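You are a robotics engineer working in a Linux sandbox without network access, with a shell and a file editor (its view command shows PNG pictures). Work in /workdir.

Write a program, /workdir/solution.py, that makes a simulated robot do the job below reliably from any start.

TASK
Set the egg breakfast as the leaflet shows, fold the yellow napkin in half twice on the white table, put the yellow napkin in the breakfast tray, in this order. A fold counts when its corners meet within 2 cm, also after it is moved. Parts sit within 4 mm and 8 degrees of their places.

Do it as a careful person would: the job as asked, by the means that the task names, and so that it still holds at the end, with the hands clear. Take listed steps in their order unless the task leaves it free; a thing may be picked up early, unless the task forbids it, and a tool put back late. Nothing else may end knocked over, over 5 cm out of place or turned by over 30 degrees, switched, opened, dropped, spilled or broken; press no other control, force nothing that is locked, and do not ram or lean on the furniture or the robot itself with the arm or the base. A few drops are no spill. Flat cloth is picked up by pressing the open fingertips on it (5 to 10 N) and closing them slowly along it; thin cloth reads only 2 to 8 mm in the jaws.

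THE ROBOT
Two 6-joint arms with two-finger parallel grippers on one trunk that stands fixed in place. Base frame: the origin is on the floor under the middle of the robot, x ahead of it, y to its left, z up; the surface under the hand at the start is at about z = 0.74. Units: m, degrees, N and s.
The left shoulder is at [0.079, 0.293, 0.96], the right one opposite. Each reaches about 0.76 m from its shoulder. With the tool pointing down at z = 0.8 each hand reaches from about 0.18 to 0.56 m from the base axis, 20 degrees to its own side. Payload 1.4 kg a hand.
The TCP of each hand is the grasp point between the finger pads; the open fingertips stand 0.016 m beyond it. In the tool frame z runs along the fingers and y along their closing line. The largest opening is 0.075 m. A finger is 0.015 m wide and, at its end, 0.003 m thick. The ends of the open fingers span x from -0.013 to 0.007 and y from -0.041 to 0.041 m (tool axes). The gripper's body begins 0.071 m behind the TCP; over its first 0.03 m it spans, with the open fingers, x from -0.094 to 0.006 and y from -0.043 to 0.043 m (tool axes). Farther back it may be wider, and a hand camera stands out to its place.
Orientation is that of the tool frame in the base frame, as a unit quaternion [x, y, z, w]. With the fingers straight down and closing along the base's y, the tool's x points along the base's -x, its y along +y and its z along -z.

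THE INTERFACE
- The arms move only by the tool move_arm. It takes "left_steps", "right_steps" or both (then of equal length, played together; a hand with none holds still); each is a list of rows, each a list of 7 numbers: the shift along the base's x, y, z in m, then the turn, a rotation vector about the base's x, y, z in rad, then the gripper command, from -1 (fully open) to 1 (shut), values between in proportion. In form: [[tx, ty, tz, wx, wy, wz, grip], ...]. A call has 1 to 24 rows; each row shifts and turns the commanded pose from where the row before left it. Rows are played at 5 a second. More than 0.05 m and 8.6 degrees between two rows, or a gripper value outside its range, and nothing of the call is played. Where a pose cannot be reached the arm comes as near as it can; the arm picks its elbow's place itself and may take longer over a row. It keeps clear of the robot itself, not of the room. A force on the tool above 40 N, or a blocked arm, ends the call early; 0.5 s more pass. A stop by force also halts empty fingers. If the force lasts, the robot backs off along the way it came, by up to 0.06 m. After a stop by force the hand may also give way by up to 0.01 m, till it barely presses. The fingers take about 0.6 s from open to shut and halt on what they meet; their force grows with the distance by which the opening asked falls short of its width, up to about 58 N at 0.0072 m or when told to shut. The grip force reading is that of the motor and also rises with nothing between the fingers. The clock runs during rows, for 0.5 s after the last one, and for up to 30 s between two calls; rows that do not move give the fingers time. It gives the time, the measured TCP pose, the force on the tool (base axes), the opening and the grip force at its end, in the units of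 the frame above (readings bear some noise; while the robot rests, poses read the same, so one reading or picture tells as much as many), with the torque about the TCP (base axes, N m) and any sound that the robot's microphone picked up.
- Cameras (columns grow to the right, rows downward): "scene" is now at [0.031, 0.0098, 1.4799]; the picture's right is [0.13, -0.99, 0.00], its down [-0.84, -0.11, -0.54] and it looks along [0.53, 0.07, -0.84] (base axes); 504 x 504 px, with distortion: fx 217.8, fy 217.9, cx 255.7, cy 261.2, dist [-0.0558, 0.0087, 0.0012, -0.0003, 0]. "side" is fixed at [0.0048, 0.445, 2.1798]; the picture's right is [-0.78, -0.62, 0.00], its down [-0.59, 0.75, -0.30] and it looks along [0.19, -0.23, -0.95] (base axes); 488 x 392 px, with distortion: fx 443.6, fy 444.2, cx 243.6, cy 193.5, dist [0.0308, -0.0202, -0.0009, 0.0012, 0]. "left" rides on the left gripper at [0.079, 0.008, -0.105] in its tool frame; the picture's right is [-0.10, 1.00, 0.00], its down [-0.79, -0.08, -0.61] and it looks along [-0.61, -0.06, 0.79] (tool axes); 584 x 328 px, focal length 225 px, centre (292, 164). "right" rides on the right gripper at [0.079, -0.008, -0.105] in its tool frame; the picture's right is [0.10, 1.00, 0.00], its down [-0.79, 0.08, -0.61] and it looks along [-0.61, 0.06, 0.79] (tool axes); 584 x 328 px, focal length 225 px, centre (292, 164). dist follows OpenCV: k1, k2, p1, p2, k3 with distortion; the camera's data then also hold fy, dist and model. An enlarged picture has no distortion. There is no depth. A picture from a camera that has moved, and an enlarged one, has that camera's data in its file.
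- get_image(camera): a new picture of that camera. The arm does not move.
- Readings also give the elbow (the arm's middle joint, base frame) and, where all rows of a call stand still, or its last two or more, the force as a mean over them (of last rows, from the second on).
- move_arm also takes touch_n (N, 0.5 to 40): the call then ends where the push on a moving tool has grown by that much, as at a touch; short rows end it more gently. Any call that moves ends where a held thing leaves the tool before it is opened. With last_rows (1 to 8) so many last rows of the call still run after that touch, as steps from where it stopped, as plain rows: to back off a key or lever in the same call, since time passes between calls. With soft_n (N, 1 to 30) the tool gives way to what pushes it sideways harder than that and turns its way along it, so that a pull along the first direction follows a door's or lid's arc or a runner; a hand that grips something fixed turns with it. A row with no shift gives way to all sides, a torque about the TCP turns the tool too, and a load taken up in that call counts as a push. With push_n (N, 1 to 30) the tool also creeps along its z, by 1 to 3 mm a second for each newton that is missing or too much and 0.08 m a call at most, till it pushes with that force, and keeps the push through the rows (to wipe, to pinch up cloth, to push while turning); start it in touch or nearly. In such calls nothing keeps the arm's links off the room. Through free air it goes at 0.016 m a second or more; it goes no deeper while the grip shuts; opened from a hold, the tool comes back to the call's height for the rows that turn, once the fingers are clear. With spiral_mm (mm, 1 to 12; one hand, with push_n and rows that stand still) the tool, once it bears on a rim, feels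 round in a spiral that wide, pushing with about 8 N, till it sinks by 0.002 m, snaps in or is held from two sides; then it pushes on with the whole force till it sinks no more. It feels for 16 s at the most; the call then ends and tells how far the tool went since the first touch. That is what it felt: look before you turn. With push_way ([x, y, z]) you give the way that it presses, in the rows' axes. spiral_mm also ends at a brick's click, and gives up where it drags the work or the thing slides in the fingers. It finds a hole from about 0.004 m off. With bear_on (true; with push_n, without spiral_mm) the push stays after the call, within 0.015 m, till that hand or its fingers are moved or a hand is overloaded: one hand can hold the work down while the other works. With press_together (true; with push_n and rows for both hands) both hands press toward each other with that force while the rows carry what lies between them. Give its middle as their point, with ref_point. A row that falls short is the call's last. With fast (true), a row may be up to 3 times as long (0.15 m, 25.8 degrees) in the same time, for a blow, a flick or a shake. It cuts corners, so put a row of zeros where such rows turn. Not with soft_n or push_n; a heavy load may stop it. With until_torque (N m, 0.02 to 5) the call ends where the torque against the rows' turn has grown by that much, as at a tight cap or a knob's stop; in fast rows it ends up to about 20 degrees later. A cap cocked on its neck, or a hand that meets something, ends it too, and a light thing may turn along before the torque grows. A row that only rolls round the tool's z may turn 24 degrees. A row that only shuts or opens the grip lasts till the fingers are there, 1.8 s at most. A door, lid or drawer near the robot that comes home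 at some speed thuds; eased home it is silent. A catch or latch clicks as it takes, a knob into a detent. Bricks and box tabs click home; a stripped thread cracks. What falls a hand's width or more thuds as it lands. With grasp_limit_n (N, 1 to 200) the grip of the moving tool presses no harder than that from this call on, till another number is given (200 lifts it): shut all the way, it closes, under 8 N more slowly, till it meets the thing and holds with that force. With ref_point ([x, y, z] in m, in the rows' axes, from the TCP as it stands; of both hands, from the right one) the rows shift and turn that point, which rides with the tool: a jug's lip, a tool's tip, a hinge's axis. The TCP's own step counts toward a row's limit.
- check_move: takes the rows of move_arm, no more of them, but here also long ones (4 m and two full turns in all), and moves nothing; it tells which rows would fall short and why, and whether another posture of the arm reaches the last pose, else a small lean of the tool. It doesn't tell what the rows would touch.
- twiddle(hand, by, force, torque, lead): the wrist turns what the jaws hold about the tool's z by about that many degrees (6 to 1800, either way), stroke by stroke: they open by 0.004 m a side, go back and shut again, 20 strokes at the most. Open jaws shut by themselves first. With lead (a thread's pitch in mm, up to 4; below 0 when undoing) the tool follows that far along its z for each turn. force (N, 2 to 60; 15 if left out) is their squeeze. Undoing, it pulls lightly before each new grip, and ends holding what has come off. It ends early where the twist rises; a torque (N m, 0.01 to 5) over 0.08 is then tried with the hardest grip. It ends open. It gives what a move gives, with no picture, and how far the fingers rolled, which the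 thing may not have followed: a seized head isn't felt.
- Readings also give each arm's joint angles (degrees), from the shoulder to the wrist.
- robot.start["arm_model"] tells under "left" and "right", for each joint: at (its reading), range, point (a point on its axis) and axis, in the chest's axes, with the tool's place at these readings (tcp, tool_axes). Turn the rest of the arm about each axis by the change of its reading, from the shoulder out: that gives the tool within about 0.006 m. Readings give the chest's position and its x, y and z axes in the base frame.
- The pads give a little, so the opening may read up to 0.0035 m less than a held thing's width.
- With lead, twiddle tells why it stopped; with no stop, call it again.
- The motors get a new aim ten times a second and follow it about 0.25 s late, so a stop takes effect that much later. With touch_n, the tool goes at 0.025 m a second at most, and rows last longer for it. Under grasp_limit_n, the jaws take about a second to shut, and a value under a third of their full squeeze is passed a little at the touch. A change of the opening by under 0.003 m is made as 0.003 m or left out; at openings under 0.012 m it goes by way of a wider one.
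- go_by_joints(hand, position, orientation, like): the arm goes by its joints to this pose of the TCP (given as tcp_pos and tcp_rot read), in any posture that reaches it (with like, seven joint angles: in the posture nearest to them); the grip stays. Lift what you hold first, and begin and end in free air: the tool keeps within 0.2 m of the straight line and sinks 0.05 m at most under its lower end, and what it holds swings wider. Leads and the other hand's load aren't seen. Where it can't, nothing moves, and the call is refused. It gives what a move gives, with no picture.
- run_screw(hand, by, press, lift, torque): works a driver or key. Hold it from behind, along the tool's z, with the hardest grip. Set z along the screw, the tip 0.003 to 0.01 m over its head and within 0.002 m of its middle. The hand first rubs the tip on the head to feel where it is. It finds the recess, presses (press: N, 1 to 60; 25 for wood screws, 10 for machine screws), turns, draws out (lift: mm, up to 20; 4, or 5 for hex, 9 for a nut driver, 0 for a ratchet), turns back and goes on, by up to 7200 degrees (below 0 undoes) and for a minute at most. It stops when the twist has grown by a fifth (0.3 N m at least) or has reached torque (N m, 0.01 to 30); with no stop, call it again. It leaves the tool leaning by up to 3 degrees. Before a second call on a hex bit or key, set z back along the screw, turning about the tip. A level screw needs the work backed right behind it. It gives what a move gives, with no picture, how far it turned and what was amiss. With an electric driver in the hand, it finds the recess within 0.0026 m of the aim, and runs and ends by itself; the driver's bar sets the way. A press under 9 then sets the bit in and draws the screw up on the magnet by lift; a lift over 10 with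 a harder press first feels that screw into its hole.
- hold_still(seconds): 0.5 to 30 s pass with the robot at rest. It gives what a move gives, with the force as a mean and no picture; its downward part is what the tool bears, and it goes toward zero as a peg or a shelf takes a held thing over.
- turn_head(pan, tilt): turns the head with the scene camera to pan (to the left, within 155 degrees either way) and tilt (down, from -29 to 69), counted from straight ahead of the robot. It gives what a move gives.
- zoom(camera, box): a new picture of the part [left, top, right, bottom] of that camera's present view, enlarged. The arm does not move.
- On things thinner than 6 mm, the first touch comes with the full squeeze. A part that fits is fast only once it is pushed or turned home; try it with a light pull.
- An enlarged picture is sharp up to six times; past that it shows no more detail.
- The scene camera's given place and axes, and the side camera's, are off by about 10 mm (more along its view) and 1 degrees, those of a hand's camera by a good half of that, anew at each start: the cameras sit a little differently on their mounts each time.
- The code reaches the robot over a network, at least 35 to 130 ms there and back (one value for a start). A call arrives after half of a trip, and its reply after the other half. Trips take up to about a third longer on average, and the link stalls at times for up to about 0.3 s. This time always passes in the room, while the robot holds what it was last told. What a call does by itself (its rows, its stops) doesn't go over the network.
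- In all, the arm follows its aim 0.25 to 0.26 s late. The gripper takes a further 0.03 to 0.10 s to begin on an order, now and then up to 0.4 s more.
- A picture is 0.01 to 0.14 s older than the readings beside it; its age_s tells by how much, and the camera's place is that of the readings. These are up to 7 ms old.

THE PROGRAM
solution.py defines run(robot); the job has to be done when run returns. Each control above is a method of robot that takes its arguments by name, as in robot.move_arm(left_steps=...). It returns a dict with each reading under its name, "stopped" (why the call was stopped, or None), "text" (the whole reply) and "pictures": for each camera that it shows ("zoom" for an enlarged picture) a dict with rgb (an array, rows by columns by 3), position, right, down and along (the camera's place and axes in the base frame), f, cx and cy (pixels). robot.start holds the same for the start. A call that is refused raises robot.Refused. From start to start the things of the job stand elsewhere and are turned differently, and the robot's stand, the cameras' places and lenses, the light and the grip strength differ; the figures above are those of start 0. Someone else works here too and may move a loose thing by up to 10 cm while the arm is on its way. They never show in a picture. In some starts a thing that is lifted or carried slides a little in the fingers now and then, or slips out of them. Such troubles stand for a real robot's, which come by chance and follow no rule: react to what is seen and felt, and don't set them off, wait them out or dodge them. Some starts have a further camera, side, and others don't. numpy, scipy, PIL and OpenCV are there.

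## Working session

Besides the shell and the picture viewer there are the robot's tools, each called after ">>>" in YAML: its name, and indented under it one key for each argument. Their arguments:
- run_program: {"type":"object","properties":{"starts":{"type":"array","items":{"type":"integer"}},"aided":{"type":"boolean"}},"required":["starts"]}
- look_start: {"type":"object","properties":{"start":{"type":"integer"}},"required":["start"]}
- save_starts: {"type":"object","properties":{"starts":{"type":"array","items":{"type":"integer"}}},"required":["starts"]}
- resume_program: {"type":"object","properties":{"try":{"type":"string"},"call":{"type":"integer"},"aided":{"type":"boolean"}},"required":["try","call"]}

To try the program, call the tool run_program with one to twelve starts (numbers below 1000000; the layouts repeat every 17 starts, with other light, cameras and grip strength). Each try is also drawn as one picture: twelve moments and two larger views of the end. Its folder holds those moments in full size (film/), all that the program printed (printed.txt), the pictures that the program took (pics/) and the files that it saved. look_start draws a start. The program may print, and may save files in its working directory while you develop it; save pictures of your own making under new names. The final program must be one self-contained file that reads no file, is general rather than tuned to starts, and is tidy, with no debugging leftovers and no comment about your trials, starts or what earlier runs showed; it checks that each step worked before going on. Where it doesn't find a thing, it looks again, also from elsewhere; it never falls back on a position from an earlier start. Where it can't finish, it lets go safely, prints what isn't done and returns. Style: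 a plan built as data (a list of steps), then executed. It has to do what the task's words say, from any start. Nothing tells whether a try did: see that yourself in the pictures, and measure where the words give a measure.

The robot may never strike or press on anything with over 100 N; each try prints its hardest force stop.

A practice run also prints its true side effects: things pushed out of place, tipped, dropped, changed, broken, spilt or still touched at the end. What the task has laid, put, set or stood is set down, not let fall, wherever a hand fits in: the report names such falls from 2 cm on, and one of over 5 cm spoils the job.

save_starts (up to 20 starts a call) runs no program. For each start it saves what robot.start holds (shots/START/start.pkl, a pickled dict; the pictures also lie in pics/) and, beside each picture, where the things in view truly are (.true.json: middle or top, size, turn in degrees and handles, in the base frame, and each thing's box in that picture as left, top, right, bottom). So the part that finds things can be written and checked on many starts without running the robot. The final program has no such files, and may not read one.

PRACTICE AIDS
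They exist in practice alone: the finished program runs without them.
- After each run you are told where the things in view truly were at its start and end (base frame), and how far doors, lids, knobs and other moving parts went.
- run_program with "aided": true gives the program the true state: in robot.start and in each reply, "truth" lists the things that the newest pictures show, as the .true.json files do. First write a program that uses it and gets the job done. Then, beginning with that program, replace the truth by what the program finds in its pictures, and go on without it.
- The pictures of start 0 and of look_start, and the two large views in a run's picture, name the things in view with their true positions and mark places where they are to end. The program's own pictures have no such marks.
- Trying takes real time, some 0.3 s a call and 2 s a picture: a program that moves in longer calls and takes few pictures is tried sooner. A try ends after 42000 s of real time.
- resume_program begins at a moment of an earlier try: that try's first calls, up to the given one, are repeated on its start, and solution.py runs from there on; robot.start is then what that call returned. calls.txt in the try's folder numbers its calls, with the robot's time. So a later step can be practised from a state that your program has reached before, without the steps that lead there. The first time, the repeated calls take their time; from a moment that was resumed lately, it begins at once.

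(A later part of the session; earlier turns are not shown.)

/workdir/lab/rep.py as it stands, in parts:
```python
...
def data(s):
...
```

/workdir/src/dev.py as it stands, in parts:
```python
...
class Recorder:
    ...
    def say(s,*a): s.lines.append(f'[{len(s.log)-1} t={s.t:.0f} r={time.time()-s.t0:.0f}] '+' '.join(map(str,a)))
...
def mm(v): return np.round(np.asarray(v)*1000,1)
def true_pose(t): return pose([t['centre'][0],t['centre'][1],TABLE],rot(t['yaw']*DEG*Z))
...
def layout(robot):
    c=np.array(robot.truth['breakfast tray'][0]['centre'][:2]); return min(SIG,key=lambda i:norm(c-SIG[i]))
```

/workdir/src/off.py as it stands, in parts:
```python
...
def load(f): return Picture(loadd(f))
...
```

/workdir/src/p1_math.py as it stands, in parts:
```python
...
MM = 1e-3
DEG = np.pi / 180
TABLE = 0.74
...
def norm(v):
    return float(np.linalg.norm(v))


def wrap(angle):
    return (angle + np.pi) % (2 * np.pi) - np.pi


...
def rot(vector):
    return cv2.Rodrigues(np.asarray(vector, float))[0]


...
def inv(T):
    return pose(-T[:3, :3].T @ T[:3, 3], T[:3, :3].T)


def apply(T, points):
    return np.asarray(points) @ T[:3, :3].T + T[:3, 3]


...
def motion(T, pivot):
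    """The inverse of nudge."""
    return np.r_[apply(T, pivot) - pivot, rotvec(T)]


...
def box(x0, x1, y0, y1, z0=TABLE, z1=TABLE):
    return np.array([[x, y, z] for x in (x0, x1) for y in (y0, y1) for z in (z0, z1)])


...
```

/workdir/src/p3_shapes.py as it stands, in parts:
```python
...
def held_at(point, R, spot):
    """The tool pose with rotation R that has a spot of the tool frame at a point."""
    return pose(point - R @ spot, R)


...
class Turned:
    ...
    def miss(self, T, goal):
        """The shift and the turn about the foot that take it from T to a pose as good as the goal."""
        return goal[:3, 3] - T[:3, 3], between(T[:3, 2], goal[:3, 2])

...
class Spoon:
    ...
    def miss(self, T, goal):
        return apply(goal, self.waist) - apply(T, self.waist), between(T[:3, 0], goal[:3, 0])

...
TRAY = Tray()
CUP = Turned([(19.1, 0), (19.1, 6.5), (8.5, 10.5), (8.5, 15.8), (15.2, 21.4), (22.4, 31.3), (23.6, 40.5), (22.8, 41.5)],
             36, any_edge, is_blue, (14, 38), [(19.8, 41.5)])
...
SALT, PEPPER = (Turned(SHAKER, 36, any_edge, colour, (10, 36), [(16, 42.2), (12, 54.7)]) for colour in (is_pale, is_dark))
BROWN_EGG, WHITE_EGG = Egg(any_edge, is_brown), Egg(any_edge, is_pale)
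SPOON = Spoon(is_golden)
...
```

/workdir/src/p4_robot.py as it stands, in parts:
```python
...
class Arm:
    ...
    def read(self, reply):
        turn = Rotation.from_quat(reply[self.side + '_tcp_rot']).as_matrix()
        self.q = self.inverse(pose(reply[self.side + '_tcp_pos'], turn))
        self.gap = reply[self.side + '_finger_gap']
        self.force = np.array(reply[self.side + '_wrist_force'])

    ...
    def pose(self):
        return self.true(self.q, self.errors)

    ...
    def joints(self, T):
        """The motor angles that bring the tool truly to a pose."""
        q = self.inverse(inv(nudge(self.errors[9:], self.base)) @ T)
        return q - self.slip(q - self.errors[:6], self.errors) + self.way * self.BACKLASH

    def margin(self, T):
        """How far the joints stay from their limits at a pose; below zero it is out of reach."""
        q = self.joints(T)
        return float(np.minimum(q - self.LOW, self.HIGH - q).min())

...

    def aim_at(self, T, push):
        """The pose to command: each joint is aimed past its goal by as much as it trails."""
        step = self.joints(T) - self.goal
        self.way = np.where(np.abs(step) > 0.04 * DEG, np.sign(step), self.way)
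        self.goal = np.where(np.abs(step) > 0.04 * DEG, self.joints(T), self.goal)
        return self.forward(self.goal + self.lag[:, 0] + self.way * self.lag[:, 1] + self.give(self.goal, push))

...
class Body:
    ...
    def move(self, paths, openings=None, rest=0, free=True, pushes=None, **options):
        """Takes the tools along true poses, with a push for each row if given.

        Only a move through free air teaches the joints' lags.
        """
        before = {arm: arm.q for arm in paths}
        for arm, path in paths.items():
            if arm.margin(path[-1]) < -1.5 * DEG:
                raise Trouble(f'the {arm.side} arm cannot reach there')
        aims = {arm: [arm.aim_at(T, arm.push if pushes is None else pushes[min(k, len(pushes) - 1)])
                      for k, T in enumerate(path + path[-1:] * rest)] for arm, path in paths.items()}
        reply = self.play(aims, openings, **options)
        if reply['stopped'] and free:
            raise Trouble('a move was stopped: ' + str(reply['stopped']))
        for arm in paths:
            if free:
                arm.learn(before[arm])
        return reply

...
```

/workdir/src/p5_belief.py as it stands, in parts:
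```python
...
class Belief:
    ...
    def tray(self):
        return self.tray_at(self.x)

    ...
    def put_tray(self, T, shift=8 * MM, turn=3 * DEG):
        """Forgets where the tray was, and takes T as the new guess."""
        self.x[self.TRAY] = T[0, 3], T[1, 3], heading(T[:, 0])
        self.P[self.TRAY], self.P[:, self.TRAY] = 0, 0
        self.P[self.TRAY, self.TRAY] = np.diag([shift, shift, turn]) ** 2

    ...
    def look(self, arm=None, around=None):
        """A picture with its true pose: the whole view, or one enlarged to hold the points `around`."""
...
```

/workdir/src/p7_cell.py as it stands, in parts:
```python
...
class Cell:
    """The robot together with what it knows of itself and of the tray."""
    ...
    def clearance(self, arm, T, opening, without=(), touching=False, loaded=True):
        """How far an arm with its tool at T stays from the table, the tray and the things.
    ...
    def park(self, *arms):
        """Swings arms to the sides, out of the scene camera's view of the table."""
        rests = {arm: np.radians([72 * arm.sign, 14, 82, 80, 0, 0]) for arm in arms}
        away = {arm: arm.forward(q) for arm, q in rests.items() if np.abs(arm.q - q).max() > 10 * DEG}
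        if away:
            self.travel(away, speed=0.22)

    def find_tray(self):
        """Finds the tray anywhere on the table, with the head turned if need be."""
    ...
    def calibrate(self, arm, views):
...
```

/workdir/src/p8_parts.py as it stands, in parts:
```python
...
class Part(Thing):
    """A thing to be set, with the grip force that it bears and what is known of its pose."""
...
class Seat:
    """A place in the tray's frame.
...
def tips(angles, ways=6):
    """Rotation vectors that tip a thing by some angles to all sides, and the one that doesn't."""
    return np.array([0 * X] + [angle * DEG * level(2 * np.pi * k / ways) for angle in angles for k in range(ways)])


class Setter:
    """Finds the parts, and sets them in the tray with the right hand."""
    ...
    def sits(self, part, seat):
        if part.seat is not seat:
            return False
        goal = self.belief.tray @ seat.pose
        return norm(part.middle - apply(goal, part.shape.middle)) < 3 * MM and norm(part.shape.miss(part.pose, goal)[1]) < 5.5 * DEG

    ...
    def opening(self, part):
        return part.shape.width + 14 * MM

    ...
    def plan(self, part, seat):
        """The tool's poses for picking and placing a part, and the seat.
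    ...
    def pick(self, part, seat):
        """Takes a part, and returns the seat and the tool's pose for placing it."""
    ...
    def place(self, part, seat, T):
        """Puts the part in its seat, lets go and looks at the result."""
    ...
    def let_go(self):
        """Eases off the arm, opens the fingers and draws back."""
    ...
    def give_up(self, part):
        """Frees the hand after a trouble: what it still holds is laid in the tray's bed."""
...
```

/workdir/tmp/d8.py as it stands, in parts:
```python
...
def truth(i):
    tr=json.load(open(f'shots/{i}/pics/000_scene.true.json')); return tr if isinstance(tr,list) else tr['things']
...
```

```bash
cd /workdir && cat src/dev.py src/x_parts.py src/e21.py src/x_cloth.py; cat tmp/pl.py tmp/fake.py tmp/d8.py tmp/pv.py; cat src/off.py
```

```text
# ---- development only
import pickle, time, traceback, base64, zlib
np.set_printoptions(precision=2,suppress=True,linewidth=220,legacy='1.25')
def strip(r):
    return {a:(b if a!='pictures' else {c:{x:y for x,y in d.items() if x!='rgb'} for c,d in b.items()}) for a,b in r.items() if a!='text'}
class Recorder:
    def __init__(s,robot):
        s.robot=robot; s.start=robot.start; s.Refused=robot.Refused; s.log=[('start',{},strip(robot.start))]; s.truth={}; s.lines=[]; s.t=0; s.t0=time.time(); s.note(robot.start)
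    def note(s,r):
        s.t=r.get('t',s.t)
        if 'truth' in r:
            s.seen=r['truth']
            for n in {t['name'] for t in r['truth']}: s.truth[n]=[t for t in r['truth'] if t['name']==n]
    def __getattr__(s,name):
        def call(**k):
            r=getattr(s.robot,name)(**k); s.log.append((name,k,dict(strip(r),text=r.get('text','')[:3000]))); s.note(r)
            odd=[l for l in r.get('text','').split('\n') if l.strip() and not l.startswith(('t:','left_','right_','chest','head','truth','picture','zoom','scene','stops so far')) and 'joints allow' not in l]
            if odd and name not in ('zoom','get_image'): s.say('!!',name,' | '.join(odd)[:160])
            return r
        return call
    def say(s,*a): s.lines.append(f'[{len(s.log)-1} t={s.t:.0f} r={time.time()-s.t0:.0f}] '+' '.join(map(str,a)))
def recorded(fn):
    def run(robot):
        rec=Recorder(robot)
        try: fn(rec)
        except Exception: print(traceback.format_exc()[-1500:])
        finally: pickle.dump(rec.log,open('log.pkl','wb')); pickle.dump(rec.__dict__.get('data'),open('data.pkl','wb')); open('log.txt','w').write('\n'.join(rec.lines)+'\n')
    return run
def mm(v): return np.round(np.asarray(v)*1000,1)
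def true_pose(t): return pose([t['centre'][0],t['centre'][1],TABLE],rot(t['yaw']*DEG*Z))
SIG={0: [0.46, -0.02], 1: [0.444, -0.028], 2: [0.522, -0.155], 3: [0.502, -0.083], 4: [0.393, -0.063], 5: [0.479, -0.115], 6: [0.467, -0.162], 7: [0.455, -0.119], 8: [0.491, -0.028], 9: [0.526, -0.123], 10: [0.525, -0.217], 11: [0.406, -0.057], 12: [0.461, -0.113], 13: [0.41, -0.108], 14: [0.477, -0.071], 15: [0.404, -0.137], 16: [0.495, -0.242]}
def layout(robot):
    c=np.array(robot.truth['breakfast tray'][0]['centre'][:2]); return min(SIG,key=lambda i:norm(c-SIG[i]))
def ring(k,z=6,rim=6,hidden=7,play=.7): return Seat(pose([TRAY.RINGS[k][0],TRAY.RING_Y,z*MM]),rim*MM,hidden*MM,play*MM)
def job():
    return [(Part('egg cup',CUP,20),ring(0)),(Part('egg cup',CUP,20),ring(3)),(Part('salt shaker',SALT,20),ring(1)),(Part('pepper shaker',PEPPER,20),ring(2)),
      (Part('brown boiled egg',BROWN_EGG,10),ring(0,32,4,19,2)),(Part('white boiled egg',WHITE_EGG,10),ring(3,32,4,19,2)),(Part('wooden egg spoon',SPOON,15),Seat(pose([0,.08,.014]),5*MM,-1,1.6*MM))]
def nearest_truth(robot,part):
    return min(robot.truth[part.name],key=lambda t:norm(np.array(t['centre'])-part.middle))
def tilt_of(T): return np.arccos(np.clip(T[2,2],-1,1))/DEG
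def versus(robot,c,part):
    """estimate and truth in the tray frame"""
    if part.pose is None: return 'none'
    t=nearest_truth(robot,part); tr=apply(inv(true_pose(robot.truth['breakfast tray'][0])),t['centre']); es=apply(inv(c.belief.tray),part.middle)
    return f"err{mm(es-tr).tolist()} tilt {tilt_of(part.pose):.0f}/{t['tilt']}"
def spy(robot,c,S):
    robot.data=[]; look=c.belief.look; R=c.body.right; S.fits=[]; S.label=''
    def keep(*k):
        p=look(*k); robot.data.append(dict(call=len(robot.log)-1,label=S.label,camera=p.pose,tool=R.pose,gap=R.gap,tray=c.belief.tray,parts=[(q.name,q.pose,q.seat is not None) for q in S.parts],truth=dict(robot.truth),hand=k[0] is not None)); return p
    c.belief.look=keep; g=globals(); seek0=g['seek']
    def seek1(*a,**k): f=seek0(*a,**k); S.fits.append(f); return f
    g['seek']=seek1; see=c.belief.see_tray
    def see1(*a): S.trayfit=see(*a); return S.trayfit
    c.belief.see_tray=see1
    def wrap_(name):
        f=getattr(S,name)
        def h(part,*a,**k):
            S.fits=[]; S.trayfit=None; S.label=name+' '+part.name; n=len(robot.data)
            try: return f(part,*a,**k)
            finally:
                if len(robot.data)>n: robot.data[-1].update(result=part.pose,load=R.load and R.load.pose,part=part.name)
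                more=''
                if name=='sight' and part.pose is not None:
                    sh,tu=part.shape.miss(part.pose,c.belief.tray@a[0].pose); more=f'off{mm(-sh).tolist()} {norm(tu)/DEG:.1f}d held{mm(apply(R.load.pose,part.shape.waist)).tolist()} F{R.force[2]}'
                if name=='follow' and part.pose is not None: more=f'tool{mm(apply(inv(R.pose),apply(part.pose,part.shape.waist))).tolist()}'
                robot.say(' ',name,[round(x.support,2) for x in S.fits],'T%.2f'%S.trayfit.support if S.trayfit else '',versus(robot,c,part),more)
        setattr(S,name,h)
    for n in ('inspect','follow','sight','on_tray'): wrap_(n)
@recorded
def run(robot):
    c=Cell(robot); L,R=c.body.arms; J=job(); S=Setter(c,[p for p,s in J]); spy(robot,c,S); b=c.belief
    c.park(L,R); c.find_tray(); T=true_pose(robot.truth['breakfast tray'][0]); robot.say('tray',mm(motion(b.tray@inv(T),T[:3,3])))
    x,y=b.tray[:2,3]; b.look(None,box(x+.2,x+.3,y-.27,y+.27,TABLE,TABLE+.26))
    robot.say('calib',c.calibrate(R,VIEWS),'tray',mm(motion(b.tray@inv(T),T[:3,3])))
    def survey():
        S.label='survey'; S.withdraw(); S.survey(); bad=[]
        for p in S.parts:
            e=None if p.pose is None else norm(np.array(nearest_truth(robot,p)['centre'])-p.middle)
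            if e is None or e>.02:
                ts=robot.truth[p.name]; t=max(ts,key=lambda t:min([norm(np.array(t['centre'])-q.middle) for q in S.parts if q is not p and q.pose is not None])); bad.append((p.name,e and round(e*1e3)))
                p.pose=pose(np.array(t['centre'])-p.shape.middle,rot(t['yaw']*DEG*Z)); p.doubt=spread(3*MM,2*DEG)
        robot.say('survey',[(round(p.score,2),int(1e3*norm(np.array(nearest_truth(robot,p)['centre'])-p.middle)),int(tilt_of(p.pose)),'S'*bool(p.seat)) for p in S.parts],'WRONG' if bad else '',bad or '')
    survey()
    for part,seat in J:
        for attempt in range(3):
            try:
                robot.say('==',part.name); part.seat=None; s,T=S.pick(part,seat); robot.say('picked gap',mm(R.gap),'tilt',round(tilt_of(R.pose@pose(rotation=rot(np.pi*X)))),'q',(R.q/DEG).round().tolist(),'place q',(R.joints(T)/DEG).round().tolist(),'via' if s is not seat else '')
                S.place(part,s,T)
            except Trouble as e:
                robot.say('TROUBLE',e)
                if R.load or R.opening==0: S.let_go(part)
                part.pose=None
            survey(); t=nearest_truth(robot,part); robot.say('RESULT',part.name,S.sits(part,seat),mm(apply(inv(true_pose(robot.truth['breakfast tray'][0])),t['centre'])-apply(seat.pose,part.shape.middle)).tolist(),t['tilt'],round(t['yaw']-robot.truth['breakfast tray'][0]['yaw']),'tray',robot.truth['breakfast tray'][0]['centre'][:2])
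            if S.sits(part,seat) or (part.seat is seat and attempt>0): break
VIEWS=[(0,10,0,.42),(35,10,-15,.38),(-30,25,10,.34)]
def setup(robot,sides):
    c=Cell(robot); body=c.body; b=c.belief
    T=true_pose(robot.truth['breakfast tray'][0]); b.put_tray(T); c.park(*body.arms)
    p=b.look(None,apply(T,box(-.145,.145,-.2,.2,0,.02)))
    b.put_tray(T,1*MM,.4*DEG)
    f=b.see_tray(None,[p],30*MM)
    for a in body.arms[::-1]:
        if a.side in sides:
            c.calibrate(a,VIEWS)
            if a.side=='right': c.park(a)
    return c
def corners(robot): return np.array(robot.truth['yellow napkin'][0]['own_corners'])
def shot(c,label='',around=None):
    robot=c.body.robot; K=corners(robot); y=c.belief.tray[1,3]
    c.belief.look(None,box(.2,.68,y+.08,y+.56) if around is None else around)
    t=robot.truth['yellow napkin'][0]
    robot.say(label,mm(corners(robot)).astype(int).tolist(),t.get('top_z'),t.get('lies_open'))
def st(arm): return f'z{mm(arm.pose[2,3]-TABLE)} F{arm.force[2]} g{mm(arm.gap)}'
def pairs(K): return 'd01 %d d23 %d d03 %d d12 %d'%tuple(1000*norm(K[i,:2]-K[j,:2]) for i,j in ((0,1),(2,3),(0,3),(1,2)))
def virtual(c):
    for (x,r),sh in zip(TRAY.RINGS,(CUP,SALT,PEPPER,CUP)):
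        T=c.belief.tray@pose([x,TRAY.RING_Y,TRAY.FLOOR]); c.things.append(Thing(sh,T))
        if sh is CUP: c.things.append(Thing(BROWN_EGG,shifted(T,.019*Z)))
def hand(k):
    R=pointing(*k[3:]); return pose(k[:3]-R@np.array([np.clip(k[4]/.3,0,1)*6*MM,0,16*MM]),R)
def poses(ks): return {a:hand(k) for a,k in ks.items()}
def stance(c,wish,opening,flat=False,start=None):
    arms=list(wish)
    def make(x): return {a:np.r_[wish[a][:4],x[2*i:2*i+2]] for i,a in enumerate(arms)}
    x0=np.concatenate([wish[a][4:] for a in arms])
    def parts(x):
        Ts=poses(make(x))
        return min(a.margin(shifted(T,.02*Z*flat)) for a,T in Ts.items()),min(c.clearance(a,T,opening,touching=True) for a,T in Ts.items()),c.apart(Ts,opening)
    def cost(x):
        Ts=poses(make(x)); v=((x-x0)**2).sum()/.5**2+(max(0,50*MM-c.apart(Ts,opening))/(10*MM))**2
        for a,T in Ts.items(): v+=(max(0,8*DEG-a.margin(shifted(T,.02*Z*flat)))/(2.5*DEG))**2+(max(0,12*MM-min(a.guard(T),c.clearance(a,T,opening,touching=True)))/(4*MM))**2
        return v
    x=x0.copy() if start is None else np.concatenate([start[a][4:] for a in arms]); best=cost(x); step=12*DEG
    ways=np.eye(len(x))[::2 if flat else 1]
    while step>1*DEG:
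        for d in np.vstack([ways,-ways]):
            v=cost(x+step*d)
            if v<best-1e-4: x,best=x+step*d,v; break
        else: step/=2
    c.why=parts(x),best
    return make(x)
def route(c,first,wishes,opening=4*MM):
    ks=[first]; worst=np.ones(3)
    for w in wishes: ks.append(stance(c,w,opening,start=ks[-1])); worst=np.minimum(worst,c.why[0])
    c.worst=f'margin {worst[0]/DEG:.0f} clear {worst[1]*1000:.0f} apart {worst[2]*1000:.0f}'
    return ks
def through(ks,speed):
    keys={a:np.array([k[a] for k in ks]) for a in ks[0]}
    d=np.max([np.maximum(np.linalg.norm(np.diff(k[:,:3],axis=0),axis=1),.14*np.linalg.norm(np.diff(k[:,3:],axis=0),axis=1)) for k in keys.values()],axis=0)
    s=np.r_[0,np.cumsum(d+1e-6)]; e=eased(s[-1],speed)*s[-1]
    return {a:[hand(r) for r in np.array([np.interp(e,s,c) for c in k.T]).T] for a,k in keys.items()}
def go(c,first,wishes,speed=.08,label='go',rest=0,opening=4*MM):
    ks=route(c,first,wishes,opening); paths=through(ks,speed)
    m=min(a.margin(T) for a,P in paths.items() for T in P)
    r=c.body.move(paths,free=False,rest=rest)
    c.body.robot.say(label,c.worst,f'{m/DEG:.0f}',[(st(a),mm(a.pose[:3,3]-paths[a][-1][:3,3]).round().astype(int).tolist(),(ks[-1][a][4:]/DEG).round().astype(int).tolist()) for a in paths])
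    if r['stopped']: raise Trouble('stopped')
    return ks[-1]
def pair(c,M,z,h,half,tilts=(0,0),leans=(0,0)):
    return {a:np.r_[M[:2]+s*half*level(h)[:2],TABLE+z,h-np.pi*f,t,l*(1-2*f)] for a,s,t,l,f in zip(c.body.arms,(1,-1),tilts,leans,(half<.11,0))}
def moved(ks,by): return {a:k+np.r_[by,0,0,0] for a,k in ks.items()}
def press(body,Ts,force):
    aims={}
    for a,T in Ts.items():
        a.push=np.zeros(3); aims[a]=[a.aim_at(P) for P in a.line(T,.035)]
        for k in (.33,.66,1,1,1): a.push=-k*force*Z; aims[a].append(a.aim_at(T))
    return body.play(aims)
def unload(body,Ts,by):
    for a in Ts: a.push=np.zeros(3)
    body.move({a:[shifted(T,by*Z)]*2 for a,T in Ts.items()},free=False)
def close(body,arms,to,step=7*MM):
    o=min(a.opening for a in arms); n=max(1,int(round(abs(o-to)/step)))+2*(to==0)
    body.play({a:[shifted(a.aim,(-1)**k*.0002*Y*(k<n-1)) for k in range(n)] for a in arms},{a:np.linspace(o,to,n+1-2*(to==0))[1:] for a in arms})
def pinch(c,ks,force=8,stages=(.055,),opening=OPEN,look=False):
    body=c.body; robot=body.robot; ks=stance(c,ks,opening,True); Ts=poses(ks); why=c.why
    above=stance(c,moved(ks,.06*Z),opening)
    c.travel(poses(above),{a:opening for a in ks})
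    low=moved(ks,.016*Z); body.move(through([above,low],.07),rest=1); body.settle(poses(low),1.5*MM,2)
    rep=lambda n:robot.say(n,[(st(a),mm(a.pose[:2,3]-T[:2,3]).round().astype(int).tolist()) for a,T in Ts.items()])
    robot.say('stance',[round(k[4]/DEG) for k in ks.values()],mm(why[0][1:]),round(why[0][0]/DEG))
    press(body,Ts,4); rep('touched')
    Ts={a:shifted(T,(a.pose[2,3]-T[2,3])*Z) for a,T in Ts.items()}
    for to in (*stages,0):
        unload(body,Ts,4*MM); press(body,Ts,force); close(body,ks,to); rep(f'closed {to}')
        if look:
            for a in Ts: c.belief.look(a,apply(a.pose,box(-.03,.03,-.05,.05,-.01,.016)))
    for a in Ts: a.push=np.zeros(3); a.touch=Ts[a][2,3]-hand(ks[a])[2,3]
    return {a:k+np.r_[0,0,a.touch,0,0,0] for a,k in ks.items()}
def let_go(c,k,way,by=.05):
    c.body.play({a:[a.aim]*2 for a in k},{a:[14*MM] for a in k})
    return go(c,k,[moved(k,by*way),moved(k,by*way+.04*Z),moved(k,by*way+.09*Z)],.06,'let go',opening=14*MM)
def lift_and_lay(c,k,end,h2,way,leans,shots,hang=.14,widen=0,drag=.03,floor=0.):
    L,R=c.body.arms; M=(k[L][:3]+k[R][:3])/2; e=k[L][:3]-k[R][:3]; h=heading(e); half=norm(e[:2])/2+widen
    dz=lambda w:{a:v+np.r_[0,0,a.touch,0,0,0] for a,v in w.items()}
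    tilts=[k[a][4] for a in (L,R)]; s=-np.sign(way@level(h2+np.pi/2)); leans=s*np.array(leans)*DEG; top=hang+.015+floor
    S=end-(hang+drag)*way
    W=[pair(c,M,z,h,half,tilts) for z in (.04,.1,top)]+[pair(c,M+(S-M)*f,top,h+(h2-h)*f,half,tilts,leans*f) for f in np.linspace(0,1,7)[1:]]
    k=go(c,k,map(dz,W),label='lifted',rest=2); shots('lifted')
    W=[pair(c,S+(hang+.005)*f*way,top+(floor+.012-top)*f,h2,half,tilts,leans) for f in (.25,.5,.75,1)]+[pair(c,end,floor+.009,h2,half,tilts,leans)]
    k=go(c,k,map(dz,W),label='laid'); shots('laid')
    return k
def tips(c,a,r=.05): return apply(a.pose,box(-.03,.03,-r,r,-.02,.016))
def eyes(c,arms,r=.05):
    for a in arms: c.belief.look(a,tips(c,a,r) if r else None)
def k3(robot): return mm(corners(robot)-[0,0,TABLE]).round().astype(int).tolist()
def offs(K): return ' '.join(f'{i}{j}:{mm(K[i]-K[j]).round().astype(int).tolist()}' for i,j in ((0,3),(1,2),(0,1),(3,2)) if norm(K[i]-K[j])<.12)
def slide(c,a,p,q,yaw,force=4):
    body=c.body; k={a:np.r_[p[:2],TABLE,yaw,0,0]}; k=stance(c,k,4*MM); above=stance(c,moved(k,.05*Z),4*MM,start=k)
    c.travel(poses(above),{a:0.}); low=moved(k,.014*Z); body.move(through([above,low],.07),rest=1); body.settle(poses(low),1.*MM,2)
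    T=hand(k[a]); T=shifted(T,getattr(a,'touch',0)*Z); press(body,{a:T},force); s0=st(a); p0=a.pose[:3,3]
    U=shifted(T,np.r_[(q-p)[:2],0]); body.play({a:[a.aim_at(P) for P in a.line(U,.03,start=T)+[U,U]]})
    body.robot.say('slid',s0,st(a),'wanted',mm((q-p)[:2]),'got',mm((a.pose[:3,3]-p0)[:2]))
    a.push=np.zeros(3); U=shifted(T,np.r_[(a.pose[:3,3]-T[:3,3])[:2],0]); body.move({a:[shifted(U,z*Z) for z in (.003,.008,.02,.04,.06)]},free=False)
# plan check for all layouts
exec(open('tmp/d8.py').read()); exec(open('src/dev.py').read()); exec(open('src/x_parts.py').read())
for i in map(int,sys.argv[1:]):
    class R_: start=pickle.load(open(f'shots/{i}/start.pkl','rb'))
    c=Cell(R_); J=job(); S=Setter(c,[p for p,s in J]); tr=truth(i); c.belief.put_tray(true_pose([x for x in tr if x['name']=='breakfast tray'][0])); c.backdrop.pose=pose(c.belief.tray[:3,3]+.177*X); used=[]
    for p in S.parts:
        t=[x for x in tr if x['name']==p.name and x not in used][0]; used.append(t); Rm=rot(t['yaw']*DEG*Z)@rot(t['tilt']*DEG*Y); p.pose=held_at(np.array(t['centre']),Rm,p.shape.middle)
    out=[]; t0=time.time(); a=S.arm
    for p,s in J:
        for k in range(2):
            try: g,U,s2=S.plan(p,s)
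            except Trouble as e: out.append('NONE'); break
            hold=inv(p.pose)@g; tau=np.arccos(-hold[2,2])/DEG
            out.append(f"{'via' if s2 is not s else ''}t{tau:.0f} m{a.margin(g)/DEG:.0f},{a.margin(U)/DEG:.0f} c{c.clearance(a,g,S.opening(p),[p])*1e3:.0f},{c.clearance(a,U,S.opening(p),[p])*1e3:.0f}"+(f" roll{np.arcsin(U[2,1])/DEG:.0f}" if p.shape is SPOON else ''))
            p.pose=c.belief.tray@s2.pose; p.seat=s2
            if s2 is s: break
    print(i,round(time.time()-t0),' | '.join(out))
# dry run with a fake robot: ideal kinematics, no pictures
import sys
exec(open('src/off.py').read()); exec(open('src/dev.py').read()); exec(open('src/x_cloth.py').read()); exec(open('src/x_face.py').read()); exec(open('src/x_cone.py').read()); exec(open('src/x_two.py').read()); exec(open('src/x_fold.py').read()); exec(open('src/x_f2.py').read()); exec(open('src/x_f3.py').read()); exec(open(sys.argv[1]).read())
import os
class Fake:
    class Refused(Exception): pass
    def __init__(s,i):
        s.start=pickle.load(open(f'shots/{i}/start.pkl','rb')); tr=json.load(open(f'shots/{i}/pics/000_scene.true.json')); s.start['truth']=tr if isinstance(tr,list) else tr['things']
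        s.T={a:pose(s.start[a+'_tcp_pos'],Rotation.from_quat(s.start[a+'_tcp_rot']).as_matrix()) for a in ('left','right')}; s.t=0
    def move_arm(s,left_steps=(),right_steps=(),**k):
        r=dict(stopped=None,text='')
        for a,rows in (('left',left_steps),('right',right_steps)):
            for w in rows: s.T[a]=nudge(np.array(w[:6]),s.T[a][:3,3])@s.T[a]
            r.update({a+'_tcp_pos':s.T[a][:3,3],a+'_tcp_rot':Rotation.from_matrix(s.T[a][:3,:3]).as_quat(),a+'_finger_gap':.002,a+'_wrist_force':[0,0,0],a+'_gripper_force':0})
        s.t+=.2*max(len(left_steps),len(right_steps))+.5; r['t']=s.t
        return r
def setup(robot,sides):
    c=Cell(robot); c.belief.put_tray(true_pose(robot.truth['breakfast tray'][0])); c.park(*c.body.arms); return c
def shot(*a): pass
Arm.give=lambda s,q:np.zeros(6)
Belief.look=lambda *a:None
FAKE=True
Arm.learn=lambda s,b:None
Arm.FRICTION=Arm.FRICTION*1e-3
for i in map(int,sys.argv[2:]):
    f=Fake(i); os.chdir('tmp'); run(f); os.chdir('..'); print(i,open('tmp/log.txt').read()[-int(os.environ.get('N',300)):])
exec(open('src/off.py').read())
def truth(i):
    tr=json.load(open(f'shots/{i}/pics/000_scene.true.json')); return tr if isinstance(tr,list) else tr['things']
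def true_pose(t): return pose([t['centre'][0],t['centre'][1],TABLE],rot(t['yaw']*DEG*Z))
SH={'egg cup':CUP,'brown boiled egg':BROWN_EGG,'white boiled egg':WHITE_EGG,'salt shaker':SALT,'pepper shaker':PEPPER,'wooden egg spoon':SPOON}
def scene(i):
    d=f'runs/008_start{i}/pics/'; w,t,p=[load(d+f'00{k}_zoom.png') for k in (4,5,6)]; T=true_pose([x for x in truth(i) if x['name']=='breakfast tray'][0])
    f=Fit(TRAY,[t],T,spread(.015,.02),30*MM); C=T@inv(f.pose)
    for q in (w,t,p): q.pose=C@q.pose
    return w,t,p
# view in-hand pictures of a parts run: pv.py RUNDIR cols scale call...
import sys; sys.path.insert(0,'/workdir/src')
from off import *
SH={'egg cup':CUP,'salt shaker':SALT,'pepper shaker':PEPPER,'brown boiled egg':BROWN_EGG,'white boiled egg':WHITE_EGG,'wooden egg spoon':SPOON}
class Run:
    def __init__(s,d):
        s.R=Replay(d); s.data=pickle.load(open(d+'/data.pkl','rb')); s.by={e['call']:e for e in s.data}
    def pic(s,e):
        p=Picture(next(iter(s.R.reply(e['call'])['pictures'].values()))); p.pose=e['camera']; return p
if __name__=='__main__':
    r=Run(sys.argv[1]); ims=[]
    for c in map(int,sys.argv[4:]):
        e=r.by[min(r.by,key=lambda k:abs(k-c))]; p=r.pic(e); im=p.rgb.copy()
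        if e.get('result') is not None: im=dots(p,SH[e['part']],e['result'],1,(255,0,0),im)
        cv2.putText(im,f"{e['call']} {e['label'][:12]}",(3,14),0,.5,(0,255,0),1); ims.append(im)
    grid(ims,int(sys.argv[2]),scale=float(sys.argv[3]))
# offline helpers
import glob, json, pickle, sys, time
exec(''.join(open(f).read() for f in sorted(glob.glob('/workdir/src/p[0-9]*.py'))))
np.set_printoptions(precision=2,suppress=True,linewidth=220,legacy='1.25')
def loadd(f):
    d=json.load(open(f.replace('.png','.json'))); d['rgb']=cv2.imread(f)[...,::-1].copy(); return d
def load(f): return Picture(loadd(f))
def draw(p,P,col=(255,0,255),k=1,im=None):
    im=cv2.resize(p.rgb,None,fx=k,fy=k,interpolation=cv2.INTER_CUBIC) if im is None else im
    P=P[p.depth(P)>0.01]
    for u in (p.project(P)+.5)*k-.5:
        if 0<=u[0]<im.shape[1]-2 and 0<=u[1]<im.shape[0]-2: x,y=int(u[0]+.5),int(u[1]+.5); im[y:y+2,x:x+2]=col
    return im
def overlay(p,shape,T,col=(255,0,255),k=1,im=None):
    return draw(p,apply(T,np.vstack([e for e,_ in shape.edges(apply(inv(T),p.eye),p.f)])[:,:3]),col,k,im)
def grid(ims,cols,f='tmp/m.png',scale=1):
    h=max(i.shape[0] for i in ims); w=max(i.shape[1] for i in ims); rows=-(-len(ims)//cols)
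    M=np.zeros((rows*h,cols*w,3),np.uint8)
    for k,i in enumerate(ims): M[k//cols*h:k//cols*h+i.shape[0],k%cols*w:k%cols*w+i.shape[1]]=i
    cv2.imwrite(f,cv2.resize(M,None,fx=scale,fy=scale,interpolation=cv2.INTER_AREA)[...,::-1])
class Replay:
    """Plays back a run's replies."""
    class Refused(Exception): pass
    class End(BaseException): pass
    def __init__(s,d,strict=False):
        s.d=d; s.log=pickle.load(open(d+'/log.pkl','rb')); s.k=0; s.strict=strict
        files=sorted(glob.glob(d+'/pics/*.png')); nums=sorted({int(f.split('/')[-1].split('_')[0]) for f in files})
        ks=[k for k,l in enumerate(s.log) if l[2].get('pictures')]
        s.num=dict(zip(ks,nums)) if len(ks)==len(nums) else dict(zip(ks[::-1],nums[::-1])); s.start=s.reply(0)
    def reply(s,k):
        r=dict(s.log[k][2]); r['pictures']={c:dict(v,rgb=cv2.imread(f'{s.d}/pics/{s.num[k]:03d}_{c}.png')[...,::-1].copy()) for c,v in r.get('pictures',{}).items()}
        return r
    def __getattr__(s,name):
        def call(**k):
            s.k+=1
            if s.k>=len(s.log) or s.log[s.k][0]!=name: raise Replay.End(f'replay ends at {s.k}: {name}')
            return s.reply(s.k)
        return call
def mkpic(o):
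    c=o['cam']; p=Picture(dict(rgb=o['rgb'],position=c[:3,3],right=c[:3,0],down=c[:3,1],along=c[:3,2],f=o['f'],cx=o['c'][0]+.5,cy=o['c'][1]+.5)); p.blocked=o['blocked']; return p
def dots(p,shape,T,k,col=(0,255,255),im=None):
    im=cv2.resize(p.rgb,None,fx=k,fy=k,interpolation=cv2.INTER_CUBIC) if im is None else im
    P=apply(T,np.vstack([e for e,_ in shape.edges(apply(inv(T),p.eye),p.f)])[:,:3]); u=p.project(P); u=u[p.shows(u)&(p.depth(P)>.01)]
    for x,y in ((u+.5)*k-.5+.5).astype(int): im[y,x]=col
    return im
def measure(p,T,edges,det,width=1.5):
    """measured offsets along normals, for shape fitting"""
    P=apply(T,edges[:,:3]); u=p.project(P); seen=p.shows(u)&(p.depth(P)>.02)
    E=Edges(p,T,edges,det,int(2.5*width+2))
    if not E.count: return None
    off=np.zeros(E.count)
    for _ in range(4):
        w=E.strength*np.exp(-.5*((E.offsets-off[:,None])/width)**2); tot=w.sum(1); off=w@E.offsets/(tot+1e-12)
    return seen,E.pixels+off[:,None]*E.normal,E.normal,E.share*tot/(tot+1)/(1+(off/width)**2)
def shapefit(views,model,th,sd,widths=(3,2,1.5,1.2,1.2),psd=(.02,.05)):
    """views: list of [pictures, T]; model(th,eye,ref)->list of (edges,detector) with a fixed count for given ref"""
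    th=np.array(th,float); th0=th.copy(); sd=np.array(sd,float); n=len(th)
    for width in widths:
        N=np.diag(1/sd**2); g=(th0-th)/sd**2; keep=[]; ss=sw=0
        for v in views:
            pics,T=v[:2]; Js=[];rs=[];ws=[]; piv=T[:3,3]
            for p in pics:
                eye=apply(inv(T),p.eye); base=model(th,eye,th); pert=[model(th+1e-2*e,eye,th) for e in np.eye(n)]
                for k,(ed,det) in enumerate(base):
                    if len(ed)==0: continue
                    m=measure(p,T,ed,det,width)
                    if m is None: continue
                    seen,u,nn,w=m; f=lambda P:((p.project(P[seen])-u)*nn).sum(1); P=apply(T,ed[:,:3]); r=f(P)
                    J=[(f(apply(nudge(1e-5*e,piv),P))-r)/1e-5 for e in np.eye(6)]+[(f(apply(T,q[k][0][:,:3]))-r)/1e-2 for q in pert]
                    Js.append(np.array(J).T); rs.append(r); ws.append(w)
            if not Js: continue
            J=np.vstack(Js); r=np.concatenate(rs); w=np.concatenate(ws)/.5**2; ss+=(w*r*r).sum(); sw+=w.sum()
            A=J.T@(J*w[:,None]); b=-J.T@(w*r); A[:6,:6]+=np.linalg.inv(v[2] if len(v)>2 else spread(*psd))
            Ai=np.linalg.inv(A[:6,:6]); N+=A[6:,6:]-A[6:,:6]@Ai@A[:6,6:]; g+=b[6:]-A[6:,:6]@Ai@b[:6]; keep.append((v,Ai,A[:6,6:],b[:6]))
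        d=np.linalg.solve(N,g); th+=d
        for v,Ai,B,b in keep: v[1]=nudge(Ai@(b-B@d),v[1][:3,3])@v[1]
    print('rms px',round(np.sqrt(ss/sw),3),'\n th',th,'\n sd',np.sqrt(np.diag(np.linalg.inv(N))))
    return th
```

```bash
cd /workdir && python3 - <<'P'
import re
s=open('src/p4_robot.py').read()
s=s.replace('''    def aim_at(self, T, push):
        """The pose to command: each joint is aimed past its goal by as much as it trails."""
        step =''','''    def aim_at(self, T, push=None):
        """The pose to command: each joint is aimed past its goal by as much as it trails."""
        push = self.push if push is None else push
        step =''')
s=s.replace("arm.aim_at(T, arm.push if pushes is None else pushes[min(k, len(pushes) - 1)])","arm.aim_at(T, None if pushes is None else pushes[min(k, len(pushes) - 1)])")
open('src/p4_robot.py','w').write(s)
s=open('src/p8_parts.py').read()
s=s.replace('def tips(','def tilts_by(').replace('tips([','tilts_by([')
open('src/p8_parts.py','w').write(s)
P
cat > src/x_parts.py <<'P'
def ring(k,z=6,rim=6,hidden=7,snug=True): return Seat(pose([TRAY.RINGS[k][0],TRAY.RING_Y,z*MM]),rim*MM,hidden*MM,snug)
def job(egg=11):
    return [(Part('egg cup',CUP,30),ring(0)),(Part('egg cup',CUP,30),ring(3)),(Part('salt shaker',SALT,30),ring(1)),(Part('pepper shaker',PEPPER,30),ring(2)),
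      (Part('brown boiled egg',BROWN_EGG,egg),ring(0,32,4,19,False)),(Part('white boiled egg',WHITE_EGG,egg),ring(3,32,4,19,False)),(Part('wooden egg spoon',SPOON,25),Seat(pose([.0005,.0788,.016]),5*MM))]
def nearest_truth(robot,part):
    return min(robot.truth[part.name],key=lambda t:norm(np.array(t['centre'])-part.middle))
def tilt_of(T): return np.arccos(np.clip(T[2,2],-1,1))/DEG
def versus(robot,c,part):
    """estimate and truth in the tray frame"""
    if part.pose is None: return 'none'
    t=nearest_truth(robot,part); tr=apply(inv(true_pose(robot.truth['breakfast tray'][0])),t['centre']); es=apply(inv(c.belief.tray),part.middle)
    return f"err{mm(es-tr).tolist()} tilt {tilt_of(part.pose):.0f}/{t['tilt']}"
def in_seat(robot,part,seat):
    goal=apply(true_pose(robot.truth['breakfast tray'][0])@seat.pose,part.shape.middle); t=min(robot.truth[part.name],key=lambda t:norm(np.array(t['centre'])-goal))
    return mm((np.array(t['centre'])-goal)@true_pose(robot.truth['breakfast tray'][0])[:3,:3]).tolist(),t['tilt'],round(wrap((t['yaw']-robot.truth['breakfast tray'][0]['yaw'])*DEG)/DEG)
def spy(robot,c,S):
    robot.data=[]; look=c.belief.look; R=c.body.right; S.fits=[]; S.label=''
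    def keep(*k):
        p=look(*k); robot.data.append(dict(call=len(robot.log)-1,label=S.label,camera=p.pose,tool=R.pose,gap=R.gap,tray=c.belief.tray,parts=[(q.name,q.pose,q.seat is not None) for q in S.parts],truth=dict(robot.truth),hand=bool(k) and k[0] is not None,load0=R.load and R.load.pose,
          arms={a.side:(a.pose,a.gap) for a in c.body.arms},side=k[0].side if k and k[0] is not None else 'scene')); return p
    c.belief.look=keep; g=globals(); seek0=g['seek']
    def seek1(*a,**k): f=seek0(*a,**k); S.fits.append(f); return f
    g['seek']=seek1; see=c.belief.see_tray
    def see1(*a): S.trayfit=see(*a); return S.trayfit
    c.belief.see_tray=see1
    def wrap_(name):
        f=getattr(S,name)
        def h(part,*a,**k):
            S.fits=[]; S.trayfit=None; S.label=name+' '+part.name; n=len(robot.data)
            try: return f(part,*a,**k)
            finally:
                if len(robot.data)>n: robot.data[-1].update(result=part.pose,load=R.load and R.load.pose,part=part.name,fit=S.fits[-1].pose if S.fits else None)
                more=''
                if name=='sight' and part.pose is not None and R.load:
                    sh,tu=part.shape.miss(part.pose,c.belief.tray@a[0].pose); more=f'off{mm(-sh).tolist()} {norm(tu)/DEG:.1f}d held{mm(apply(R.load.pose,part.shape.waist)).tolist()} F{R.force.tolist()} true{in_seat(robot,part,a[0])[0]}'
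                if name=='follow' and part.pose is not None: more=f'tool{mm(apply(inv(R.pose),apply(part.pose,part.shape.waist))).tolist()}'
                robot.say(' ',name,[round(x.support,2) for x in S.fits],'T%.2f'%S.trayfit.support if S.trayfit else '',versus(robot,c,part),more)
        setattr(S,name,h)
    for n in ('inspect','follow','sight','check'): wrap_(n)
    def note(name):
        f=getattr(S,name)
        def h(part,*a,**k):
            try: r=f(part,*a,**k)
            except Trouble as e:
                if name in ('pick','place','give_up'): robot.say('TROUBLE',name,e)
                raise
            if name=='pick': robot.say('picked gap',mm(R.gap),'tilt',round(tilt_of(R.pose@pose(rotation=rot(np.pi*X)))),'q',(R.q/DEG).round().astype(int).tolist(),'place q',(R.joints(r[1])/DEG).round().astype(int).tolist(),'via' if r[0] is not a[0] else '')
            else: robot.say(' done',name)
            return r
        setattr(S,name,h)
    for n in ('pick','place','wedge','lower','give_up'): note(n)
def true_part(t,shape): return held_at(np.array(t['centre']),rot(t['yaw']*DEG*Z)@rot(t['tilt']*DEG*Y),shape.middle)
def helped_survey(robot,c,S):
    survey0=S.survey
    def survey():
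        S.label='survey'; survey0(); bad=[]
        for p in S.parts:
            e=None if p.pose is None else norm(np.array(nearest_truth(robot,p)['centre'])-p.middle)
            if not p.seat and (e is None or e>.02):
                t=max(robot.truth[p.name],key=lambda t:min([norm(np.array(t['centre'])-q.middle) for q in S.parts if q is not p and q.pose is not None and q.shape is p.shape]+[1])); bad.append((p.name,e and round(e*1e3)))
                p.pose=true_part(t,p.shape); p.doubt=None
        robot.say('survey',[(round(p.score,2),int(1e3*norm(np.array(nearest_truth(robot,p)['centre'])-p.middle)),int(tilt_of(p.pose)),'S'*bool(p.seat)) for p in S.parts],'WRONG' if bad else '',bad or '')
    S.survey=survey
P
cat > src/e22.py <<'P'
VIEWS=[(0,10,0,.42),(35,10,-15,.38),(-30,25,10,.34)]
@recorded
def run(robot):
    c=Cell(robot); L,R=c.body.arms; J=job(11 if layout(robot)%2 else 16); S=Setter(c,[p for p,s in J]); spy(robot,c,S); helped_survey(robot,c,S); b=c.belief
    c.park(L,R); c.find_tray(); T=true_pose(robot.truth['breakfast tray'][0]); robot.say('tray',mm(motion(b.tray@inv(T),T[:3,3])))
    x,y=b.tray[:2,3]; b.look(None,box(x+.2,x+.3,y-.27,y+.27,TABLE,TABLE+.26))
    S.survey()
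    robot.say('calib',c.calibrate(R,VIEWS),'tray',mm(motion(b.tray@inv(T),T[:3,3])))
    S.survey()
    for part,seat in J:
        for attempt in range(3):
            if time.time()-robot.t0>33*60: return
            robot.say('==',part.name)
            try:
                if part.pose is None: S.survey()
                S.place(part,*S.pick(part,seat))
            except Trouble as e:
                try: S.give_up(part)
                except Trouble: S.let_go(); part.pose=part.seat=None
            robot.say('RESULT',part.name,S.sits(part,seat),*in_seat(robot,part,seat),'tray',robot.truth['breakfast tray'][0]['centre'][:2])
            if S.sits(part,seat) or (part.seat is seat and attempt>0): break
    S.survey()
P
cat > tmp/pl.py <<'P'
# plan check for all layouts
exec(open('tmp/d8.py').read()); exec(open('src/dev.py').read()); exec(open('src/x_parts.py').read())
for i in map(int,sys.argv[1:]):
    class R_: start=pickle.load(open(f'shots/{i}/start.pkl','rb'))
    c=Cell(R_); J=job(); S=Setter(c,[p for p,s in J]); tr=truth(i); c.belief.put_tray(true_pose([x for x in tr if x['name']=='breakfast tray'][0])); c.backdrop.pose=pose(c.belief.tray[:3,3]+.177*X); used=[]
    for p in S.parts:
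        t=[x for x in tr if x['name']==p.name and x not in used][0]; used.append(t); p.pose=true_part(t,p.shape)
    out=[]; t0=time.time(); a=S.arm
    for p,s in J:
        for k in range(2):
            try: g,U,s2=S.plan(p,s)
            except Trouble as e: out.append('NONE'); break
            hold=inv(p.pose)@g; tau=np.arccos(-hold[2,2])/DEG
            out.append(f"{'via' if s2 is not s else ''}t{tau:.0f} m{a.margin(g)/DEG:.0f},{a.margin(U)/DEG:.0f} c{c.clearance(a,g,S.opening(p),[p])*1e3:.0f},{c.clearance(a,U,S.opening(p),[p])*1e3:.0f}"+(f" roll{np.arcsin(U[2,1])/DEG:.0f}" if p.shape is SPOON else ''))
            p.pose=c.belief.tray@s2.pose; p.seat=s2
            if s2 is s: break
    print(i,round(time.time()-t0),' | '.join(out),flush=True)
P
(python3 tmp/pl.py 0 1 2 3 4 5 6 7 8 > tmp/a.txt 2>&1 &) ; python3 tmp/pl.py 9 10 11 12 13 14 15 16; sleep 5; cat tmp/a.txt
```

```text
9 7 t46 m39,28 c14,10 | t35 m49,33 c30,10 | t41 m54,26 c22,9 | t41 m51,25 c31,6 | t46 m32,28 c17,7 | t35 m68,32 c17,7 | t0 m42,9 c12,4 roll12
10 8 t41 m40,35 c17,10 | t35 m63,38 c26,10 | t41 m55,36 c22,10 | t41 m47,45 c14,6 | t41 m58,35 c17,7 | t35 m60,37 c21,7 | t0 m46,18 c12,4 roll12
11 9 t28 m28,28 c15,10 | t28 m28,63 c31,10 | t28 m67,43 c23,10 | t28 m69,52 c22,9 | t28 m27,27 c18,7 | t28 m45,62 c18,7 | t12 m19,34 c11,7 roll0
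12 8 t35 m27,35 c20,10 | t28 m51,51 c27,10 | t35 m67,46 c22,9 | t28 m53,37 c27,11 | t35 m52,34 c25,7 | t28 m42,50 c22,7 | t12 m16,25 c11,7 roll0
13 7 t20 m27,18 c31,11 | t28 m52,31 c27,11 | t20 m58,22 c20,13 | t28 m67,21 c31,13 | t20 m51,17 c18,7 | t28 m43,32 c26,7 | t12 m24,45 c11,7 roll0
14 15 t28 m36,24 c13,10 | t28 m62,49 c27,12 | t28 m57,31 c22,9 | t28 m56,39 c31,9 | viat75 m25,27 c10,15 | t56 m34,16 c10,7 | t28 m44,50 c18,7 | t12 m29,51 c11,7 roll0
15 8 t28 m21,50 c31,10 | t28 m29,68 c27,10 | t28 m61,58 c23,9 | t28 m64,62 c31,11 | t28 m50,49 c18,7 | t28 m39,68 c26,7 | t12 m11,42 c11,7 roll0
16 8 t35 m45,42 c29,10 | t28 m57,37 c27,10 | t35 m63,41 c22,8 | t28 m42,28 c31,7 | t35 m61,41 c10,7 | t28 m63,35 c26,7 | t0 m52,21 c12,5 roll0
0 7 t46 m15,34 c30,11 | t28 m41,43 c27,10 | t35 m67,28 c17,9 | t28 m65,27 c31,8 | t46 m39,34 c17,7 | t28 m54,42 c26,7 | t24 m29,21 c10,7 roll0
1 8 t41 m25,33 c9,11 | t28 m38,50 c31,10 | t35 m67,38 c19,9 | t28 m57,34 c16,11 | t41 m42,33 c25,7 | t28 m39,49 c18,7 | t24 m22,32 c10,7 roll0
2 7 t41 m67,29 c26,10 | t35 m42,30 c30,10 | t41 m63,26 c22,10 | t35 m49,26 c31,6 | t41 m57,28 c11,7 | t35 m61,29 c25,7 | t0 m45,20 c12,4 roll12
3 6 t46 m31,33 c12,10 | t35 m51,32 c26,10 | t41 m59,26 c22,10 | t41 m58,36 c16,6 | t46 m28,32 c21,7 | t35 m64,30 c25,7 | t0 m34,13 c12,4 roll12
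4 8 t35 m18,52 c30,11 | t28 m27,70 c27,10 | t28 m67,50 c13,9 | t28 m68,60 c12,10 | t28 m48,35 c18,7 | t28 m45,67 c26,7 | t12 m24,39 c11,7 roll0
5 8 t35 m28,26 c8,10 | t28 m37,40 c31,10 | t35 m70,33 c22,11 | t28 m58,24 c31,10 | t35 m62,24 c17,7 | t28 m56,38 c26,7 | t0 m25,31 c12,5 roll-12
6 8 t28 m70,26 c27,10 | t28 m34,48 c31,10 | t28 m55,31 c21,10 | t28 m49,36 c31,9 | t28 m65,24 c26,7 | t28 m48,46 c18,7 | t0 m46,15 c12,5 roll0
7 7 t35 m55,41 c14,10 | t28 m37,46 c31,10 | t28 m57,31 c22,8 | t28 m54,37 c22,8 | t35 m52,40 c11,7 | t28 m58,46 c26,7 | t12 m14,26 c11,7 roll0
8 12 t51 m14,31 c11,11 | t35 m28,41 c30,10 | t41 m60,26 c21,10 | t41 m62,26 c31,11 | viat75 m25,38 c16,15 | t61 m30,45 c10,7 | t35 m45,40 c25,7 | t24 m10,32 c10,4 roll-12
```

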